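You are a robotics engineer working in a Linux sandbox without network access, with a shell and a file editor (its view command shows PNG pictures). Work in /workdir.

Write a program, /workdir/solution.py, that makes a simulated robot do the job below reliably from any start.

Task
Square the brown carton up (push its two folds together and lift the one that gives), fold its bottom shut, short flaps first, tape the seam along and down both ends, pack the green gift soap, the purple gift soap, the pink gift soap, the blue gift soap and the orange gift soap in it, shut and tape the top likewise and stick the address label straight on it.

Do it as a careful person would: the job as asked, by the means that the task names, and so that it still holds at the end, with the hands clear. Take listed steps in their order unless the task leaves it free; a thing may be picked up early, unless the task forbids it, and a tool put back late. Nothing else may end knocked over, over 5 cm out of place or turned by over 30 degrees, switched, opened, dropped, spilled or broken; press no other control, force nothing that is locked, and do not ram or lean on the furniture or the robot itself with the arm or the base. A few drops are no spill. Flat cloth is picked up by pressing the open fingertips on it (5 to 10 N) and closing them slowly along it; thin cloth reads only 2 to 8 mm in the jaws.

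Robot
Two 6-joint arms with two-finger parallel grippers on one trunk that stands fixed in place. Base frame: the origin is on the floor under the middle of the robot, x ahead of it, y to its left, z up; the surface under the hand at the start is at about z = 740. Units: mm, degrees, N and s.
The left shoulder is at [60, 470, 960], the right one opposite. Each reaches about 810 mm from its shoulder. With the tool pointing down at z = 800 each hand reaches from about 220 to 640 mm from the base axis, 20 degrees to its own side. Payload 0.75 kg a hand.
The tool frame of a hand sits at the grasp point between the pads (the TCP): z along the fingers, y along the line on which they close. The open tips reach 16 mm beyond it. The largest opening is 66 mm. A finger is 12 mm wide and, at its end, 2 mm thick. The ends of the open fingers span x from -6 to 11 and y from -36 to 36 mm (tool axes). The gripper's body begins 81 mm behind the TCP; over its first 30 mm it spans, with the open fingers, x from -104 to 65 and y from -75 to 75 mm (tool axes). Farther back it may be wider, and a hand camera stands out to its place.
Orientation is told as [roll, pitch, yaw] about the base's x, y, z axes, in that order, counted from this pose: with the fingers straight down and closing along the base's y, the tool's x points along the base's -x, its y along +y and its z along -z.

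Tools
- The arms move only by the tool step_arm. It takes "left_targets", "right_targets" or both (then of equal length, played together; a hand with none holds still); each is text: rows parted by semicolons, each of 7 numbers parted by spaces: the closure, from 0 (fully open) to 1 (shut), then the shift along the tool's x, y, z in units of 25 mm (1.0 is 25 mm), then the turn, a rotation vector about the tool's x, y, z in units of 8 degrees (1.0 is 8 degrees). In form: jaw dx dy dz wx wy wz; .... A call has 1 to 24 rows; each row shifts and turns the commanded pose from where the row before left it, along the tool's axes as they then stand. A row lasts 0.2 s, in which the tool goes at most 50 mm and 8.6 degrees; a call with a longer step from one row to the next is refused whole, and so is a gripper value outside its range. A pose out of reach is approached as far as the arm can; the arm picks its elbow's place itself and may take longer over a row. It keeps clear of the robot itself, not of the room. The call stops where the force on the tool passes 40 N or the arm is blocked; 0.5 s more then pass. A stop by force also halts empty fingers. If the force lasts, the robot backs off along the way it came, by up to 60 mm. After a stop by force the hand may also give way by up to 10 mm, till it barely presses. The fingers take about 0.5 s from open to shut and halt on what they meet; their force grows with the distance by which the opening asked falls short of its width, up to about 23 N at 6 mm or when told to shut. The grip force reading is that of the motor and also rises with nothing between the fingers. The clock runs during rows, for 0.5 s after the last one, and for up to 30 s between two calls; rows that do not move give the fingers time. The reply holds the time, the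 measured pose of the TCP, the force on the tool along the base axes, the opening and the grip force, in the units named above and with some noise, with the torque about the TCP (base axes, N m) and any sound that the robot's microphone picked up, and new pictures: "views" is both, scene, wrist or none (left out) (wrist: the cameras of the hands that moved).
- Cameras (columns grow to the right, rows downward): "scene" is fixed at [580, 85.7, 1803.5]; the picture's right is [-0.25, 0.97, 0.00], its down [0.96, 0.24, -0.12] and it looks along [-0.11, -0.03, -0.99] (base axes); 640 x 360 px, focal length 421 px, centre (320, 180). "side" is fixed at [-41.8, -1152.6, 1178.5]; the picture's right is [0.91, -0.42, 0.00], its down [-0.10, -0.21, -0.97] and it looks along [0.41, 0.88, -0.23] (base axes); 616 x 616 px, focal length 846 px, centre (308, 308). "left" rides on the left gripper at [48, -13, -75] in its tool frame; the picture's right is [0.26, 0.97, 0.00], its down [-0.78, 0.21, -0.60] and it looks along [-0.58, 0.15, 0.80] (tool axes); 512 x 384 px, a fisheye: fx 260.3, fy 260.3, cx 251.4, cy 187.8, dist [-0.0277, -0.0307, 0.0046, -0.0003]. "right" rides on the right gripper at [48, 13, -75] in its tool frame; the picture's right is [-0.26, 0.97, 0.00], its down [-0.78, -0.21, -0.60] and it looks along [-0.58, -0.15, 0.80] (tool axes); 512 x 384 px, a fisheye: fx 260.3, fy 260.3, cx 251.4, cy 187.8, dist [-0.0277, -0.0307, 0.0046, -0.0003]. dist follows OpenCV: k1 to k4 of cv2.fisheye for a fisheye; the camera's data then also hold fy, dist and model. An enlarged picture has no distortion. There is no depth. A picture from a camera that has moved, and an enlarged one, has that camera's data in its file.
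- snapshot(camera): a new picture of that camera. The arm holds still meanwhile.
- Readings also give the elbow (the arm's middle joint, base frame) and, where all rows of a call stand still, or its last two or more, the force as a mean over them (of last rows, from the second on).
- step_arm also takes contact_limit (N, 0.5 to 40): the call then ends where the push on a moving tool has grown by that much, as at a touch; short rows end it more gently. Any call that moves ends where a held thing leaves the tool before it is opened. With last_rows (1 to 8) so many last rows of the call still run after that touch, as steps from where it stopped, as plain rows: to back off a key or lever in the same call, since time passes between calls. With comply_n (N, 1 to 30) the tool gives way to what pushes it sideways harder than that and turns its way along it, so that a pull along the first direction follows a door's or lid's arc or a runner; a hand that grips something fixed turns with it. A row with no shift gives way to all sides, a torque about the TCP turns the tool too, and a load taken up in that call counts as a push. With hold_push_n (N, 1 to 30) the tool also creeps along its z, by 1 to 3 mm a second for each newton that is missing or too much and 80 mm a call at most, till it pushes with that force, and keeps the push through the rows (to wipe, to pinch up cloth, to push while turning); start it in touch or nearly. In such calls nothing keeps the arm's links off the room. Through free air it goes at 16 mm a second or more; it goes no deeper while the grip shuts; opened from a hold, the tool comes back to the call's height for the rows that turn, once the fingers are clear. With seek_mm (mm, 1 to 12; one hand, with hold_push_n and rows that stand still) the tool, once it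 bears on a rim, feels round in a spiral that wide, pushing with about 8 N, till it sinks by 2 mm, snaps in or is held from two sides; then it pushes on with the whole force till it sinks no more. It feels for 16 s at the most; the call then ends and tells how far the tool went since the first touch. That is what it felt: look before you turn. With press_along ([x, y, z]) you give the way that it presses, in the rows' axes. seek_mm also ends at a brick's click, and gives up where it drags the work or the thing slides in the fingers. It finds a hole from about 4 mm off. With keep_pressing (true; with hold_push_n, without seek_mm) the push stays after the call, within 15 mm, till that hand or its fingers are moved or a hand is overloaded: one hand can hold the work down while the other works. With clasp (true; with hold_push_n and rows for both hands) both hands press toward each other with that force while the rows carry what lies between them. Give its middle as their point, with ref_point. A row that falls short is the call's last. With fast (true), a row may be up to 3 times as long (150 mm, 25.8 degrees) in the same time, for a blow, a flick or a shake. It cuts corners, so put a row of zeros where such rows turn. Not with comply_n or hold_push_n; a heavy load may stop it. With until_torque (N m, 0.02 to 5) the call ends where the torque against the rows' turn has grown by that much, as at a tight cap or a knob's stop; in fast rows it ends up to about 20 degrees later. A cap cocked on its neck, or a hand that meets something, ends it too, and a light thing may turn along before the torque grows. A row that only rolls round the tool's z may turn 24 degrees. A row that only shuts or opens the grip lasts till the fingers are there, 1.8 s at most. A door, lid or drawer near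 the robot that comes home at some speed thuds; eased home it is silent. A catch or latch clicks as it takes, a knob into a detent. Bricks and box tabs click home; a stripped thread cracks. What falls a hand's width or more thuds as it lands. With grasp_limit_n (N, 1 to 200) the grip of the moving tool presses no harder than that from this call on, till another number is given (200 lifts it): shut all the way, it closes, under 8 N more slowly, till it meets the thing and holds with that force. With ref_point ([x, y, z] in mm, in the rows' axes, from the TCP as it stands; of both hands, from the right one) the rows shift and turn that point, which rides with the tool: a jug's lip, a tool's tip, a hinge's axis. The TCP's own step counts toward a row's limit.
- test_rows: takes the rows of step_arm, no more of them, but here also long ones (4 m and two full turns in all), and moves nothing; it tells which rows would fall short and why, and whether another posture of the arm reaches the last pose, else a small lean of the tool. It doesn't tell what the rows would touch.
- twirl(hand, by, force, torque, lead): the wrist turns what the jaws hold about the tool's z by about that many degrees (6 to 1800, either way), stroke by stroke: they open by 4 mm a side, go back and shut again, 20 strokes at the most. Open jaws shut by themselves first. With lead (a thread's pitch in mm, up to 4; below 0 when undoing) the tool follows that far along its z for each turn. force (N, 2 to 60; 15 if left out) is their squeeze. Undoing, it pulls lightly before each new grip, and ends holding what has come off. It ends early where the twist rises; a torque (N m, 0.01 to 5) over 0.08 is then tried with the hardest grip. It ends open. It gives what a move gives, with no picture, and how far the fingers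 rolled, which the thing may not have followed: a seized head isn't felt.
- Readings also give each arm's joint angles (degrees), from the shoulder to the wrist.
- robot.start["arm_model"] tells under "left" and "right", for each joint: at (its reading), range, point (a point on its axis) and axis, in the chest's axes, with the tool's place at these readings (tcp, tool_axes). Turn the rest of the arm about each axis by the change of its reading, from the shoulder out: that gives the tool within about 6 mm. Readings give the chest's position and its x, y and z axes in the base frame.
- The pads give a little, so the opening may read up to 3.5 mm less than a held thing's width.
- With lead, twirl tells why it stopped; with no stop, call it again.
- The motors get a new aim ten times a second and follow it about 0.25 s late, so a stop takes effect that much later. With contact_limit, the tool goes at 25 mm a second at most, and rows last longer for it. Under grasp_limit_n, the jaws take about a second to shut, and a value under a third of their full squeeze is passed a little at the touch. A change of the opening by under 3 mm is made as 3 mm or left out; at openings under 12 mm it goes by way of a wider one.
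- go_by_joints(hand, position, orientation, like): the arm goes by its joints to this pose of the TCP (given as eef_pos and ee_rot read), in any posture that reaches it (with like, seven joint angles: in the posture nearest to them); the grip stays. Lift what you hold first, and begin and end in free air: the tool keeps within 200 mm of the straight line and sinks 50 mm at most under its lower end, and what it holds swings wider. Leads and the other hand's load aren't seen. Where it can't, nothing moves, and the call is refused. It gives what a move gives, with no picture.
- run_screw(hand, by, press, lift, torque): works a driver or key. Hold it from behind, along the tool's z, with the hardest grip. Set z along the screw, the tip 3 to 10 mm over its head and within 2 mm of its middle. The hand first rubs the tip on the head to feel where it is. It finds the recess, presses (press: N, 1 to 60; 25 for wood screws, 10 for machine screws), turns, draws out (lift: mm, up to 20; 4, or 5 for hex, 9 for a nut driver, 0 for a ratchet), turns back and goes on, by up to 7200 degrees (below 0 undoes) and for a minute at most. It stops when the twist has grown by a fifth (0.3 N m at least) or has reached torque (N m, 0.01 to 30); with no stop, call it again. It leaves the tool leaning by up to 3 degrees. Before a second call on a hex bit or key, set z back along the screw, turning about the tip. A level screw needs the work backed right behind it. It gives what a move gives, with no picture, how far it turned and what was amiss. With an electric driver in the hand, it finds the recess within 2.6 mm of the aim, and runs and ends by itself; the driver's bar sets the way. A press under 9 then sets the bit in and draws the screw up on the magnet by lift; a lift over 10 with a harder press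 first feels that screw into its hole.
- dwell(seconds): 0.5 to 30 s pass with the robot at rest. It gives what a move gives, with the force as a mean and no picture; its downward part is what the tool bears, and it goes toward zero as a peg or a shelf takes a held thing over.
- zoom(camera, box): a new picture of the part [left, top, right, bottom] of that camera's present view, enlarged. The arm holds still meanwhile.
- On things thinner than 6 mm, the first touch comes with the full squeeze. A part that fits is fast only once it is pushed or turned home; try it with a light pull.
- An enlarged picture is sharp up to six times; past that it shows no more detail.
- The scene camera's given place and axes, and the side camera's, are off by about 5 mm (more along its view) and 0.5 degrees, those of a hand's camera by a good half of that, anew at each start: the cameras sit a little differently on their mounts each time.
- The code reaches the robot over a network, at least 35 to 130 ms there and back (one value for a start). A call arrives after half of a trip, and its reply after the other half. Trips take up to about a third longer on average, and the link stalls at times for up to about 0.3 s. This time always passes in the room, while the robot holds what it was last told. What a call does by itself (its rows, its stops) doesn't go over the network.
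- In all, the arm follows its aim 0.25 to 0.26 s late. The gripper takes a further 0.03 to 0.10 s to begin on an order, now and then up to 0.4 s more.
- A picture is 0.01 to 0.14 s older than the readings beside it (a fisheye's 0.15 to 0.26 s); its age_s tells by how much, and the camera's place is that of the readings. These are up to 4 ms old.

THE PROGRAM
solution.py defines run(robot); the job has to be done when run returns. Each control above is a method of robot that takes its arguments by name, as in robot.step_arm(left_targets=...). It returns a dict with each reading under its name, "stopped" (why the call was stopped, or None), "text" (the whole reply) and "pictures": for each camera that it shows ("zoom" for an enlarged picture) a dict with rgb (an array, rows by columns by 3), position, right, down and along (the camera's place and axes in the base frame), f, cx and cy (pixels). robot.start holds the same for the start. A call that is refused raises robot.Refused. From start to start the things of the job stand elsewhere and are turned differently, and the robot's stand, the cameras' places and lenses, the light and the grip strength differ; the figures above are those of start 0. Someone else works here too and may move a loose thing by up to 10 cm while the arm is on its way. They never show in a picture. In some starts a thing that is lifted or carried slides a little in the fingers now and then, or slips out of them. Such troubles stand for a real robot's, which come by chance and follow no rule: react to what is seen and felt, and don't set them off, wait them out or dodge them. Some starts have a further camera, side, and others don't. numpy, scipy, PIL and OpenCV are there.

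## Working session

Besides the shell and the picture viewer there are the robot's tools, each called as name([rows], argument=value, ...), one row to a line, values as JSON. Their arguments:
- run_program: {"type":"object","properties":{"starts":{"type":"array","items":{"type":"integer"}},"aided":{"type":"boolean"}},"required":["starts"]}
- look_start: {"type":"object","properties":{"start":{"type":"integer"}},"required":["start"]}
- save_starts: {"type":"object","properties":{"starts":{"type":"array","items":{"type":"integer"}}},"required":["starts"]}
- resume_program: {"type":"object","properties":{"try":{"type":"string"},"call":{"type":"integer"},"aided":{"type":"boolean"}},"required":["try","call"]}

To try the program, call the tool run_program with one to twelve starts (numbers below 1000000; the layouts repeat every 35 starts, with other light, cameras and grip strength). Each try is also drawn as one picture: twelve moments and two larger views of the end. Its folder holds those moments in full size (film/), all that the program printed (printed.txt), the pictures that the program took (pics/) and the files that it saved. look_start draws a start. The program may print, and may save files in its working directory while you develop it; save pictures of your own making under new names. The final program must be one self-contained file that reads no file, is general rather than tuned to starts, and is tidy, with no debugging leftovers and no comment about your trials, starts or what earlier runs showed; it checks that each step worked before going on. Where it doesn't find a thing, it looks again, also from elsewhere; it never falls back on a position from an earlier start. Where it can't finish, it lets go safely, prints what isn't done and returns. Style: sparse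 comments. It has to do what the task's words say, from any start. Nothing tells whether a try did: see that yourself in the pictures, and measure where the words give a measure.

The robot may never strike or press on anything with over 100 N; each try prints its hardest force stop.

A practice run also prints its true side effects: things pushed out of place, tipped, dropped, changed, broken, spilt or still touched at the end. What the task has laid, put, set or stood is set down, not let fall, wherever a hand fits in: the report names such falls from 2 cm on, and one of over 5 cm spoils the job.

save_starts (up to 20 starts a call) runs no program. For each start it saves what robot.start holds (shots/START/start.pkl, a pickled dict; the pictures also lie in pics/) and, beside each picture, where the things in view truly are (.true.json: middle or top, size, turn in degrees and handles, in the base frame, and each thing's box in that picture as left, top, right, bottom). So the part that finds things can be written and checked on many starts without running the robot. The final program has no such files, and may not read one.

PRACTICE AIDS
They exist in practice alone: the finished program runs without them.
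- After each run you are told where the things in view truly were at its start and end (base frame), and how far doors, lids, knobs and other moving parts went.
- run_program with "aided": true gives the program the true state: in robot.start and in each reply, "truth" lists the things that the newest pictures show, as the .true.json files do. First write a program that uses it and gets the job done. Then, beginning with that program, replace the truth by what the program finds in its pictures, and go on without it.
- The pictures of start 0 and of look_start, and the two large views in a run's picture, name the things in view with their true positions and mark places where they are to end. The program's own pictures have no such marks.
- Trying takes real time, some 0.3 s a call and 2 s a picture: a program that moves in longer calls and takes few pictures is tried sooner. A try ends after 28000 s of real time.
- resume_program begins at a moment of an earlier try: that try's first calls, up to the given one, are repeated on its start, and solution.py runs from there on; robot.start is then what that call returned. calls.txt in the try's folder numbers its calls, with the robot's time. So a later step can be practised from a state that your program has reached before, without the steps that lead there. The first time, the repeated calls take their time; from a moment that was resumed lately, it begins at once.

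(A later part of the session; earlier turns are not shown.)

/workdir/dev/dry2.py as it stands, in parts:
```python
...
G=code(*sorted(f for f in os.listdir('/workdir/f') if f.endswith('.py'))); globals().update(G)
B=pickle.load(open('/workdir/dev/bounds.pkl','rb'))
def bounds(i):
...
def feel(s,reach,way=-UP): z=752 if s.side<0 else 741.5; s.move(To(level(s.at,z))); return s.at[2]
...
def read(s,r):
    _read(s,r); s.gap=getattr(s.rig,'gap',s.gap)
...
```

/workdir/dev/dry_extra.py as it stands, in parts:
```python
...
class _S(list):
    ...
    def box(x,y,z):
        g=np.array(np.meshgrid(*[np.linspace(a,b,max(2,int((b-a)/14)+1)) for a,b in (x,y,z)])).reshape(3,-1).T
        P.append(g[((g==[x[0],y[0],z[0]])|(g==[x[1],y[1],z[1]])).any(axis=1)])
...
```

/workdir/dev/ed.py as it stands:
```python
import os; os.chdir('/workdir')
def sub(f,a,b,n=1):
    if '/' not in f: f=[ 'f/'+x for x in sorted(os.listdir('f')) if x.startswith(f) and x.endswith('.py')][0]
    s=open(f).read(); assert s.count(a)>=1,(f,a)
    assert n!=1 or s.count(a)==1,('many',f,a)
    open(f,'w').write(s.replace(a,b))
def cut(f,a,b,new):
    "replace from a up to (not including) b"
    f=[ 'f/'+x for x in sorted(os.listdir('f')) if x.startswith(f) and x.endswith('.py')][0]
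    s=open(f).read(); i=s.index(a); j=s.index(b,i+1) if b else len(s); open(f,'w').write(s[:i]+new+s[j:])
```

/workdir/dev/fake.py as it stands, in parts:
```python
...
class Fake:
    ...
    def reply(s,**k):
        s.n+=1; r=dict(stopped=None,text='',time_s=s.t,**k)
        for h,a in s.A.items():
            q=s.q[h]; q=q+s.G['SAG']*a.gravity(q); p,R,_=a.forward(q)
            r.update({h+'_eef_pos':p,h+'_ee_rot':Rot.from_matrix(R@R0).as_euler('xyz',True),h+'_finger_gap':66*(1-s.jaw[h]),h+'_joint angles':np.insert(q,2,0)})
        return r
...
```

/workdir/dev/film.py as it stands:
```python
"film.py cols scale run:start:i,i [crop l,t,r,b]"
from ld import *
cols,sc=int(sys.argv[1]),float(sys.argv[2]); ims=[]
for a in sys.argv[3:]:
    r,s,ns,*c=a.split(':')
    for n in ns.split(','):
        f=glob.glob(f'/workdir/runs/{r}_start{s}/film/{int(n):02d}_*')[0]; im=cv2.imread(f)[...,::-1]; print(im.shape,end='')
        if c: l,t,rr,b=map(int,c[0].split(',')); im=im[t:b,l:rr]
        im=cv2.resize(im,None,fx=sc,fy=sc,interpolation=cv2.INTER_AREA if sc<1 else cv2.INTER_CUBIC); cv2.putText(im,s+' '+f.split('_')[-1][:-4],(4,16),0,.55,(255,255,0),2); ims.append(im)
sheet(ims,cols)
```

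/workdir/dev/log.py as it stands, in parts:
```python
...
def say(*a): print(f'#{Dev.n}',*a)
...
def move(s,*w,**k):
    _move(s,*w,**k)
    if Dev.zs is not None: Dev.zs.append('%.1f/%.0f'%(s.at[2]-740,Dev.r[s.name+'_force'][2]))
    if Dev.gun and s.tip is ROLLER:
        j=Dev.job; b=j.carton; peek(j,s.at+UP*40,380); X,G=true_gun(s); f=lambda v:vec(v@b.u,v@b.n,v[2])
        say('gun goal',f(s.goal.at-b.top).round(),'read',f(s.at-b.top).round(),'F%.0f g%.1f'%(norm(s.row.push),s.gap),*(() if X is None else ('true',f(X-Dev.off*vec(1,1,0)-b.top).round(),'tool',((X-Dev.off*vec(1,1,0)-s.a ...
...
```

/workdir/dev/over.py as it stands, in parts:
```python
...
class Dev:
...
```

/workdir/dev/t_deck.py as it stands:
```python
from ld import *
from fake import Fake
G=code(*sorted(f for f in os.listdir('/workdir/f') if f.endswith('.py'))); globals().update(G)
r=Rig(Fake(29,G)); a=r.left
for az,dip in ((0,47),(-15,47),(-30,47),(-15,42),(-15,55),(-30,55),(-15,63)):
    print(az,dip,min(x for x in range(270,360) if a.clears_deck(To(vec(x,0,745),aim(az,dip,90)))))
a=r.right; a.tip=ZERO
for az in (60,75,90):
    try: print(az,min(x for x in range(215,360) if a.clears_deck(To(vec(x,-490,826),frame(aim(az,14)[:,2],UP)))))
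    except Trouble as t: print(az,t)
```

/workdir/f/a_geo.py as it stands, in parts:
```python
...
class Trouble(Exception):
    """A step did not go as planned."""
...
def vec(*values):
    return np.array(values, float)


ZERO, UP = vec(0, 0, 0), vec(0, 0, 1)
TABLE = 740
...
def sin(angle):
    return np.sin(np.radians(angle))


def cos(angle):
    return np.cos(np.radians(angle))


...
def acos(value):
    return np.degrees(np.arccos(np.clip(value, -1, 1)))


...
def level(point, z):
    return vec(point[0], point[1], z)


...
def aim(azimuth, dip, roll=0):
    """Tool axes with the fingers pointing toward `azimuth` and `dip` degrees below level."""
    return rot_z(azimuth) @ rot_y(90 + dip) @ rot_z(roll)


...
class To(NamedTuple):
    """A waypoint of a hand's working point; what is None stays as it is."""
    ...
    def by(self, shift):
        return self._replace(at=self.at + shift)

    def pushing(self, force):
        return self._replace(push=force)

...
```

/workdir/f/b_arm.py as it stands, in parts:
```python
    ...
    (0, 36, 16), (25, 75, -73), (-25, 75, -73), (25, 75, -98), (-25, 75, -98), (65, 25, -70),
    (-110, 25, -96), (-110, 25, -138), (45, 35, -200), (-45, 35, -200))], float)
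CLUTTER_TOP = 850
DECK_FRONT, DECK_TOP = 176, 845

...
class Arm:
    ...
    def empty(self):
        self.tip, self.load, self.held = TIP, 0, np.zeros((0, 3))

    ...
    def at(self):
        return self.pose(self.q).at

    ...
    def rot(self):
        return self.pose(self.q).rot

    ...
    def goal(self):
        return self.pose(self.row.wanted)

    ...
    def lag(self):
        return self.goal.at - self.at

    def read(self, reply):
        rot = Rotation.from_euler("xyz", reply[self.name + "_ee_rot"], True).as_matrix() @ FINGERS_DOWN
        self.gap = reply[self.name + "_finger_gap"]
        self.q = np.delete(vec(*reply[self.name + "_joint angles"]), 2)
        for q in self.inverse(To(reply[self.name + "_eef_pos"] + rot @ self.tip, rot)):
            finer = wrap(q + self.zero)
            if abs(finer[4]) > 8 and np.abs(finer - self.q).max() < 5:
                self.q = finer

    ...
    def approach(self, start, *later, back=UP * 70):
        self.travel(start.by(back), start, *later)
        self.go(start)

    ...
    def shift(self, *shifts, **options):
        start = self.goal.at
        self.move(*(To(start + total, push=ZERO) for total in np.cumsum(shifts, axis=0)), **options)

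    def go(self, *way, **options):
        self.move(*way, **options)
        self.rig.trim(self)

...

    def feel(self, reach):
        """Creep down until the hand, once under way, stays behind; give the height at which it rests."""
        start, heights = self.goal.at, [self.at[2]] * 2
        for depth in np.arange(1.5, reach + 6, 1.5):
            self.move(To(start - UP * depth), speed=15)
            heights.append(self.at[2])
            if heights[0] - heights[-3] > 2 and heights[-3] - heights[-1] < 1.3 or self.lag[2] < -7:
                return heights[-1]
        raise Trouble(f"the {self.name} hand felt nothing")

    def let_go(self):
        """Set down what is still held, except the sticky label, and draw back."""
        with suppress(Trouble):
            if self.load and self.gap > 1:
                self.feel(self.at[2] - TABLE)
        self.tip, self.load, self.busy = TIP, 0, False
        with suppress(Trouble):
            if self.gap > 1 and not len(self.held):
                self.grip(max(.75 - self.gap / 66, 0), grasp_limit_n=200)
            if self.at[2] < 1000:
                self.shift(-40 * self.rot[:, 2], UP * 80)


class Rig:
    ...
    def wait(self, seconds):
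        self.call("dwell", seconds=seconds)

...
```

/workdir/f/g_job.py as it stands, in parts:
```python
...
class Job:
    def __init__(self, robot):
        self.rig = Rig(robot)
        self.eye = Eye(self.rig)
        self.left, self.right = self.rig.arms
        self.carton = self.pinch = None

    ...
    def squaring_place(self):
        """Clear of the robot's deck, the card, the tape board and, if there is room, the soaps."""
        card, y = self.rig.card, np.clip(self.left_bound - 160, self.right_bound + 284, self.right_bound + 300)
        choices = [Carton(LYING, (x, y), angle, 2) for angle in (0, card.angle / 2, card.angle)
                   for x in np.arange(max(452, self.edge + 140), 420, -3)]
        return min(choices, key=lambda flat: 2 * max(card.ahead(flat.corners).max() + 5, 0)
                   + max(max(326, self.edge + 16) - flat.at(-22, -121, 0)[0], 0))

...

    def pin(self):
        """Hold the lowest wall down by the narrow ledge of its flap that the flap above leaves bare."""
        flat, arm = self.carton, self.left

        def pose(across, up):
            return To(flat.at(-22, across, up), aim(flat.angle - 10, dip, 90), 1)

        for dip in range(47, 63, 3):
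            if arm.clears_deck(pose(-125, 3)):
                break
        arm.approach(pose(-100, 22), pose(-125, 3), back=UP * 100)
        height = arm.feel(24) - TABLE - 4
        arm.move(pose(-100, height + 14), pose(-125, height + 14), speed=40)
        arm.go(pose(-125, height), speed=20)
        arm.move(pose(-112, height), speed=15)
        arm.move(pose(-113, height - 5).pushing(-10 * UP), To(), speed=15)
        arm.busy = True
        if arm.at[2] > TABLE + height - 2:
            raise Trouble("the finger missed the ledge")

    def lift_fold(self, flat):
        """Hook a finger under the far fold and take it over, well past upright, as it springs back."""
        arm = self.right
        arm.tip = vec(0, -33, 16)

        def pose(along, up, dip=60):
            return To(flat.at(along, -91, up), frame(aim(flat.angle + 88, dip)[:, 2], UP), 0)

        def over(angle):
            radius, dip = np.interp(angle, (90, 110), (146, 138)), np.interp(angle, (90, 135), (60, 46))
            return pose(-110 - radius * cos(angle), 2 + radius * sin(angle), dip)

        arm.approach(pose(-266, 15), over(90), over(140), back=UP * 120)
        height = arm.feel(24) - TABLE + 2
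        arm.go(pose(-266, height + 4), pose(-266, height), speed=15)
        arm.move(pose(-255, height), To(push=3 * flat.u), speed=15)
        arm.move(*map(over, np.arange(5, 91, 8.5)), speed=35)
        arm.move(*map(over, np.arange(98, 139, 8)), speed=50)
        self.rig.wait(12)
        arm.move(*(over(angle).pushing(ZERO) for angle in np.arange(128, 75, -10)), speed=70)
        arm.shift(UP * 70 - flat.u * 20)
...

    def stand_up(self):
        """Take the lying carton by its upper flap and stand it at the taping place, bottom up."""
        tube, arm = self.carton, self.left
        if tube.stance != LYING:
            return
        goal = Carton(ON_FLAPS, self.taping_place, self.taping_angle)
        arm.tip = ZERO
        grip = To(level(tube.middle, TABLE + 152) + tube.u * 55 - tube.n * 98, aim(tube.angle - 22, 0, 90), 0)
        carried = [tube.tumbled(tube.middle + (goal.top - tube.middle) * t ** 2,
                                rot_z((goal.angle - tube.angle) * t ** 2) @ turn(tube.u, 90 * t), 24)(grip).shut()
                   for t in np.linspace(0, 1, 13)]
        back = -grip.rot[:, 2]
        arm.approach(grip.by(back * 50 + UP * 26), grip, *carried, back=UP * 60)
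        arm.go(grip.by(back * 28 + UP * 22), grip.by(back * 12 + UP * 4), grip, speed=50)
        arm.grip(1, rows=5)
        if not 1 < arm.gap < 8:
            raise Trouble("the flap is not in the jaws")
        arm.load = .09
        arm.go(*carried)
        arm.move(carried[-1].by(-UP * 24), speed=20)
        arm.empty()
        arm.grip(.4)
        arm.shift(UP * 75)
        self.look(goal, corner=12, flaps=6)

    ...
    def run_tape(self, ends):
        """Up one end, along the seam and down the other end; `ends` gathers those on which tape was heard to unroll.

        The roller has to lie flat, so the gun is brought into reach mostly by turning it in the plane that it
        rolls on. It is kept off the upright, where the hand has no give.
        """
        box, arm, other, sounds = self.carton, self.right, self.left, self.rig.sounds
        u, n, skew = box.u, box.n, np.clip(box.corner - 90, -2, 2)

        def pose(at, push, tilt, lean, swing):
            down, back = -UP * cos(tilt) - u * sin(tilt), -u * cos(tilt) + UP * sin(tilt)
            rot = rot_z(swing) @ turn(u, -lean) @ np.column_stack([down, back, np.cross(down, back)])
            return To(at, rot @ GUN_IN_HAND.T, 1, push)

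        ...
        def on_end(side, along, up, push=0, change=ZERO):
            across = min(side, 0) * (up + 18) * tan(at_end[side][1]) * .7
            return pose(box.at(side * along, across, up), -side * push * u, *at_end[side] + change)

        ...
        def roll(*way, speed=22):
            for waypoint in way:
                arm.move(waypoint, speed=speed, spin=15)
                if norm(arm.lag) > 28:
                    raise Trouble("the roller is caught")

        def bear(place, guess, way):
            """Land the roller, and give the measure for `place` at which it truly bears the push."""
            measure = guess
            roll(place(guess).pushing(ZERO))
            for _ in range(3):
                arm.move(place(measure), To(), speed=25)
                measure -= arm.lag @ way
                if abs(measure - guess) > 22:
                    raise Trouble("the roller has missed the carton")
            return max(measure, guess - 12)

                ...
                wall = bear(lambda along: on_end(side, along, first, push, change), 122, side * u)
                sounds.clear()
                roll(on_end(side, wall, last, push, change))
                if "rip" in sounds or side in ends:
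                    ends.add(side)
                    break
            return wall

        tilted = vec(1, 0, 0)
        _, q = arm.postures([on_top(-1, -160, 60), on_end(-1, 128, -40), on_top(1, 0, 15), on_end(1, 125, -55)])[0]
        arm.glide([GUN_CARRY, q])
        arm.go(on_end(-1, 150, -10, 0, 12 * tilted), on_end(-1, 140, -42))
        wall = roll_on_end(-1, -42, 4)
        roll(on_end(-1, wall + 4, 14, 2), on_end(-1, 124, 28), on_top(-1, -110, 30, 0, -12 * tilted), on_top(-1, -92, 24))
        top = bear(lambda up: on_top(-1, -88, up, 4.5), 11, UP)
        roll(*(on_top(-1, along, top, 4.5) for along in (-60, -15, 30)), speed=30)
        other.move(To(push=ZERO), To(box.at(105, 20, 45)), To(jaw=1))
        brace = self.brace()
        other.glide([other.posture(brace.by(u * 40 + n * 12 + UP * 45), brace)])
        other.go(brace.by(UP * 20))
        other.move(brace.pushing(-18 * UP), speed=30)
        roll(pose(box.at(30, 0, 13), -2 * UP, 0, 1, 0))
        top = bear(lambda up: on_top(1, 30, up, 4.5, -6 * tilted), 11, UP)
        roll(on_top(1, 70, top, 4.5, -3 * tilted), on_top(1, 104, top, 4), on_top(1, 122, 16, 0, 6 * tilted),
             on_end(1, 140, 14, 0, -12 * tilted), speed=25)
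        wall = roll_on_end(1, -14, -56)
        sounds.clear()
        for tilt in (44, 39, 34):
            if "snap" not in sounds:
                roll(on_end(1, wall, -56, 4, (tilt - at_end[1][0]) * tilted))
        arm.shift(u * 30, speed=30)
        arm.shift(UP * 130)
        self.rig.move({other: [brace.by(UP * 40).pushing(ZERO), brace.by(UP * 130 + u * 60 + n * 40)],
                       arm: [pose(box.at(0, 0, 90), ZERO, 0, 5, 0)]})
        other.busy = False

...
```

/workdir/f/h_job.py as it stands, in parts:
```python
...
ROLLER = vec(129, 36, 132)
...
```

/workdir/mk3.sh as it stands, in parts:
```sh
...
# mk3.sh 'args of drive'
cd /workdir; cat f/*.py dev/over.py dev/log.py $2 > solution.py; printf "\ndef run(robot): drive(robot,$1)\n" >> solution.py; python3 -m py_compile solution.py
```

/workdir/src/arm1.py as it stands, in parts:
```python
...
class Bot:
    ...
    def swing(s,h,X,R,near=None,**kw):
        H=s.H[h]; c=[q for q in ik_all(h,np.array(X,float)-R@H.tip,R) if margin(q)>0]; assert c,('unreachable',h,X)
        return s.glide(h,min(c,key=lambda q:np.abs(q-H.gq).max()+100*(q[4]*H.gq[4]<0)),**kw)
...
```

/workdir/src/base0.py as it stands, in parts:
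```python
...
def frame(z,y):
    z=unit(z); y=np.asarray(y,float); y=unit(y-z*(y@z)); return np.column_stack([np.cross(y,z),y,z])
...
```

View /workdir/v/a.png

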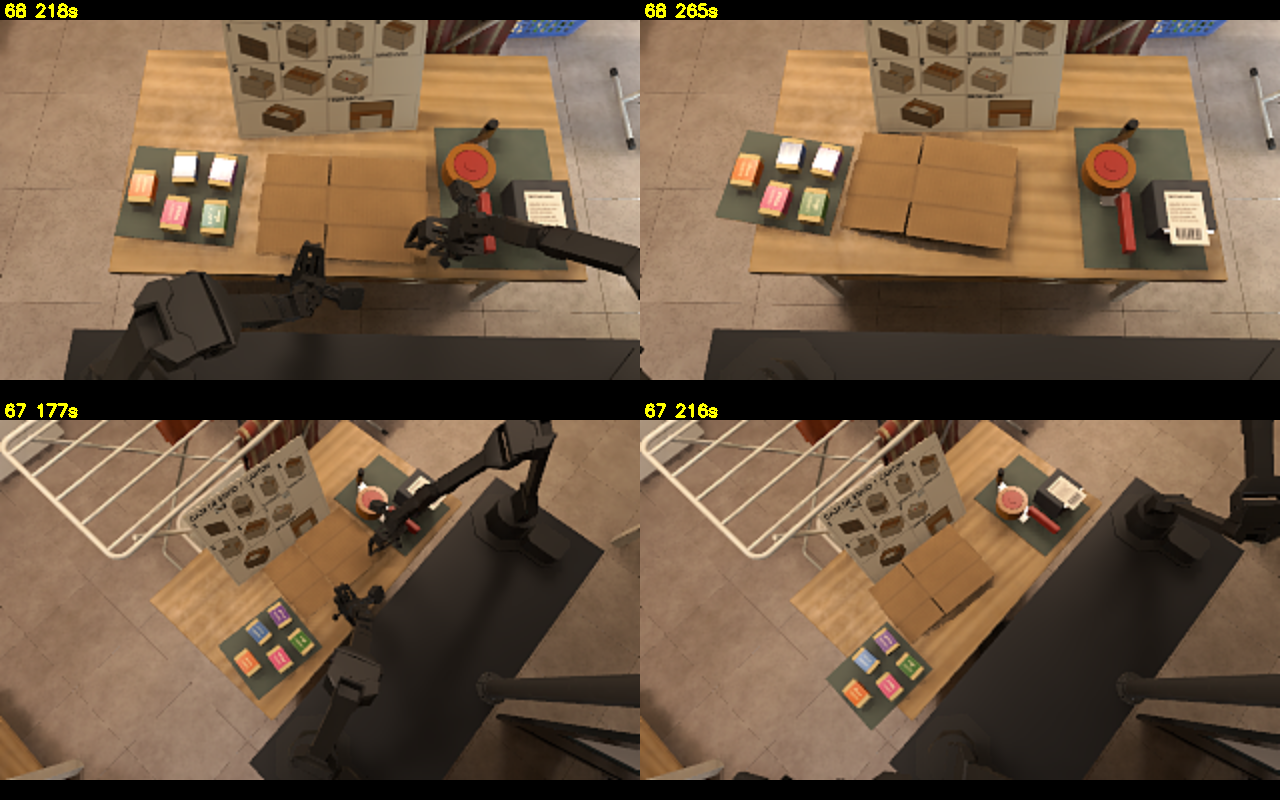

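```bash
cd /workdir
cat > /tmp/e.py <<'E'
import sys; sys.path.insert(0,'/workdir/dev')
from ed import *
cut('b','    def feel(self','    def let_go','''    def feel(self, reach, step=1.5):
        """Creep down until more than the joints' friction holds the hand back; give the height at which it rests."""
        start, forces = self.goal.at, []
        for depth in np.arange(step, reach + 2 * step, step):
            self.move(To(start - UP * depth), speed=20)
            if len(forces) > 2 and self.force[2] > 1.2 * np.median(forces) + 4:
                return self.at[2]
            forces.append(self.force[2])
        raise Trouble(f"the {self.name} hand felt nothing")

    def press(self, pose, force):
        """Bear on what lies at about the height of a pose."""
        self.move(pose.pushing(-force / 2 * UP), speed=30)
        for _ in range(2):
            self.move(To(level(pose.at, self.at[2]), push=-force * UP))

''')
sub('b','self.feel(self.at[2] - TABLE)','self.feel(self.at[2] - TABLE, 4)')
sub('b','''        self.gap = reply[self.name + "_finger_gap"]
''','''        self.gap, self.force = reply[self.name + "_finger_gap"], reply[self.name + "_force"]
''')
sub('b','DECK_FRONT, DECK_TOP = 176, 845','DECK_FRONT, DECK_TOP = 181, 842')
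sub('b','(-110, 25, -138), (45, 35, -200), (-45, 35, -200))','(-110, 25, -138), (0, 35, -125), (0, 35, -150), (45, 35, -200), (-45, 35, -200))')
cut('g','    def pin(self','    def stand_up','''    def pin(self):
        """Hold the lowest wall down by the narrow ledge of its flap that the flap above leaves bare."""
        flat, arm, ledge = self.carton, self.left, self.ledge

        def pose(across, z):
            """As flat as the deck allows, or the rising flaps would meet the hand."""
            poses = [To(flat.at(-22, across, 4), aim(flat.angle, dip, 90), 1) for dip in range(41, 66)]
            return next(filter(arm.clears_deck, poses), poses[-1]).by(UP * (z - TABLE - 4))

        if ledge is None:
            arm.approach(pose(-100, TABLE + 23), pose(-125, TABLE + 4), back=UP * 100)
            ledge = arm.feel(22) - 8
            arm.move(pose(-100, ledge + 18), pose(-125, ledge + 18), speed=40)
        else:
            arm.approach(pose(-127, ledge + 18), pose(-115, ledge), back=UP * 150)
        across = -112 if self.ledge is None else -115
        arm.go(pose(-125, ledge + 3), speed=20)
        arm.move(pose(-120, ledge + 3), pose(across, ledge + 3), speed=15, spin=10)
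        arm.press(pose(across, ledge), 16)
        if arm.at[2] > ledge + 3:
            raise Trouble("the finger missed the ledge")
        arm.busy, self.ledge = True, ledge

    def lift_fold(self, flat):
        """Hook a finger under the far fold and take it over, well past upright, as it springs back."""
        arm, other = self.right, self.left
        arm.tip = vec(0, -33, 16)

        def pose(along, up, dip=60):
            return To(flat.at(along, -91, up), frame(aim(flat.angle + 88, dip)[:, 2], UP), 0)

        def over(angle):
            radius, dip = np.interp(angle, (90, 110), (146, 138)), np.interp(angle, (90, 135), (60, 46))
            return pose(-110 - radius * cos(angle), 2 + radius * sin(angle), dip)

        arm.approach(pose(-266, 14), over(90), over(140), back=UP * 120)
        height, pinning = arm.feel(22) - TABLE + 1.5, other.force[2]
        arm.go(pose(-266, height + 4), pose(-266, height), speed=15)
        arm.move(pose(-255, height), To(push=3 * flat.u), speed=15)
        for angle in np.linspace(12, 138, 10):
            arm.move(over(angle - 7), over(angle), speed=40)
            if other.force[2] < pinning - 10:
                raise Trouble("the carton has slipped from under the finger")
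        self.rig.wait(12)
        arm.move(*(over(angle).pushing(ZERO) for angle in np.arange(128, 75, -10)), speed=70)
        arm.shift(UP * 70 - flat.u * 20)
        other.shift(UP * 25 - flat.n * 4, UP * 80 - flat.n * 30)
        arm.empty()
        other.busy = False

''')
sub('g','self.carton = self.pinch = None','self.carton = self.ledge = self.pinch = None')
sub('g','np.arange(max(452, self.edge + 140), 420, -3)','np.arange(max(458, self.edge + 140), 420, -3)')
# taping with give
sub('g','''        def pose(at, push, tilt, lean, swing):
''','''        snug, give = arm.gap, {-1: 0, 1: 0}

        def pose(at, push, tilt, lean, swing):
''')
sub('g','''            return pose(box.at(side * along, across, up), -side * push * u, *at_end[side] + change)''','''            angles = at_end[side] + change + side * give[side] * vec(3.5, 0, 3.5)
            way = pose(box.at(side * along, across, up), -side * push * u, *angles)
            return way.by(-side * give[side] * 13 * way.rot[:, 1])''')
cut('g','        def bear(place','        tilted = vec','''        def bear(place, guess, way, side=0):
            """Land the roller, and give the measure for `place` at which it truly bears the push."""
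            measure = guess
            roll(place(guess).pushing(ZERO))
            for _ in range(3):
                arm.move(place(measure), To(), speed=25)
                give[side] = np.clip(arm.gap - snug, 0, 2)
                measure += (arm.at - place(measure).at) @ way
                if abs(measure - guess) > 22:
                    raise Trouble("the roller has missed the carton")
            return max(measure, guess - 12)

        def roll_on_end(side, first, last):
            for rock, push in ((0, 4.5), (3, 5), (-3, 5.5), (6, 6)):
                change = vec(0, 0, side * rock)
                roll(*(on_end(side, 140, up, 0, change) for up in (last, first)[rock == 0:]), speed=50)
                wall = bear(lambda along: on_end(side, along, first, push, change), 122, side * u, side)
                sounds.clear()
                roll(on_end(side, wall, last, push, change))
                if "rip" in sounds or side in ends:
                    ends.add(side)
                    break
            return lambda up, more=0: on_end(side, wall, up, push, change + more * tilted)

''')
sub('g','''        arm.go(on_end(-1, 150, -10, 0, 12 * tilted), on_end(-1, 140, -42))
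        wall = roll_on_end(-1, -42, 4)
        roll(on_end(-1, wall + 4, 14, 2), on_end(-1, 124, 28),''','''        arm.go(on_end(-1, 150, -10, 0, 12 * tilted), on_end(-1, 140, -58))
        on_wall = roll_on_end(-1, -58, -20)
        roll(on_wall(4), on_end(-1, 127, 14, 2), on_end(-1, 124, 28),''')
sub('g','''        wall = roll_on_end(1, -14, -56)
''','''        on_wall = roll_on_end(1, -14, -68)
''')
sub('g','roll(on_end(1, wall, -56, 4, (tilt - at_end[1][0]) * tilted))','roll(on_wall(-68, tilt - at_end[1][0]))')
sub('g','rolls on. It is kept off the upright, where the hand has no give.','rolls on. It is kept off the upright, where the hand is too stiff. On the ends its lever pries the jaws\n        open; how far they give tells how far it has turned in them.')
s=open('dev/log.py').read()
s=s.replace("    if Dev.gun and s.tip is ROLLER:","    if _sys._getframe(1).f_code.co_name=='lift_fold' and k.get('speed')==40: Dev.lift.append('%.0f/%.1f/%.0f,%.0f'%(s.rig.left.force[2],s.rig.left.at[2]-740,s.lag[1],s.lag[2]))\n    if Dev.gun and s.tip is ROLLER:")
s+='''
_lf=Job.lift_fold
def lift_fold_(s,f):
    Dev.lift=['dip%.0f %.0f/%.1f'%(acos(s.left.rot[2,2])-90,s.left.force[2],s.left.at[2]-740)]
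    try: _lf(s,f)
    finally: say('lift',*Dev.lift)
Job.lift_fold=lift_fold_
'''
open('dev/log.py','w').write(s)
E
python3 /tmp/e.py; cd dev; grep -n "force" fake.py | head -3; python3 dry2.py 20 29 32 33 | cut -c1-250; python3 t_deck.py | tr '\n' ';'
```

```text
0 47 314;-15 47 329;-30 47 343;-15 42 337;-15 55 310;-30 55 310;-15 63 303;60 322;75 277;90 246;Traceback (most recent call last):
  File "/workdir/dev/dry2.py", line 50, in <module>
    for step in STEPS: step(j) if callable(step) else getattr(j,step)()
                       ~~~~^^^
  File "<string>", line 1, in <lambda>
  File "sol", line 1018, in survey
  File "sol", line 328, in jump
  File "sol", line 469, in call
  File "/workdir/dev/dry2.py", line 27, in read
    _read(s,r); s.gap=getattr(s.rig,'gap',s.gap)
    ~~~~~^^^^^
  File "sol", line 209, in read
KeyError: 'left_force'
```

```bash
cd /workdir && ls && ls f dev && wc -l f/*.py && cat mk3.sh
```

```text
__pycache__
camfit.py
dev
dry.py
f
hist.py
idfit.py
last.sh
lib1.py
mk.sh
mk2.sh
mk3.sh
mont.py
pics
rect.py
rect2.py
runs
shots
side.sh
solution.py
src
start0
t1.py
t10.py
t2.py
t3.py
t4.py
t5.py
t6.py
t7.py
t8.py
t9.py
tab.py
tab2.py
v
dev:
all.sh
bounds.pkl
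ck.py
design.py
dry1.py
dry2.py
dry_extra.py
ed.py
fake.py
film.py
fit1.py
lay.py
ld.py
log.py
mv.py
one.py
over.py
probe.py
rectm.py
show.py
t_D.py
t_deck.py
t_gl.py
t_gl2.py
t_lab.py
t_look.py
t_sc.py
t_sc2.py
t_tail.py
t_tp.py
tips.py
tips2.py
tips3.py
tl.py
tl.sh
tr.sh
v1.py
v2.py
v3.py
v4.py
v5.py
v6.py
v7.py
x1.py
x2.py
x3.py
x4.py

f:
a_geo.py
b_arm.py
c_pic.py
d_fit.py
e_see.py
g_job.py
h_job.py
i_run.py
  141 f/a_geo.py
  400 f/b_arm.py
  150 f/c_pic.py
  154 f/d_fit.py
  107 f/e_see.py
  444 f/g_job.py
  290 f/h_job.py
   14 f/i_run.py
 1700 total
#!/bin/bash
# mk3.sh 'args of drive'
cd /workdir; cat f/*.py dev/over.py dev/log.py $2 > solution.py; printf "\ndef run(robot): drive(robot,$1)\n" >> solution.py; python3 -m py_compile solution.py
```

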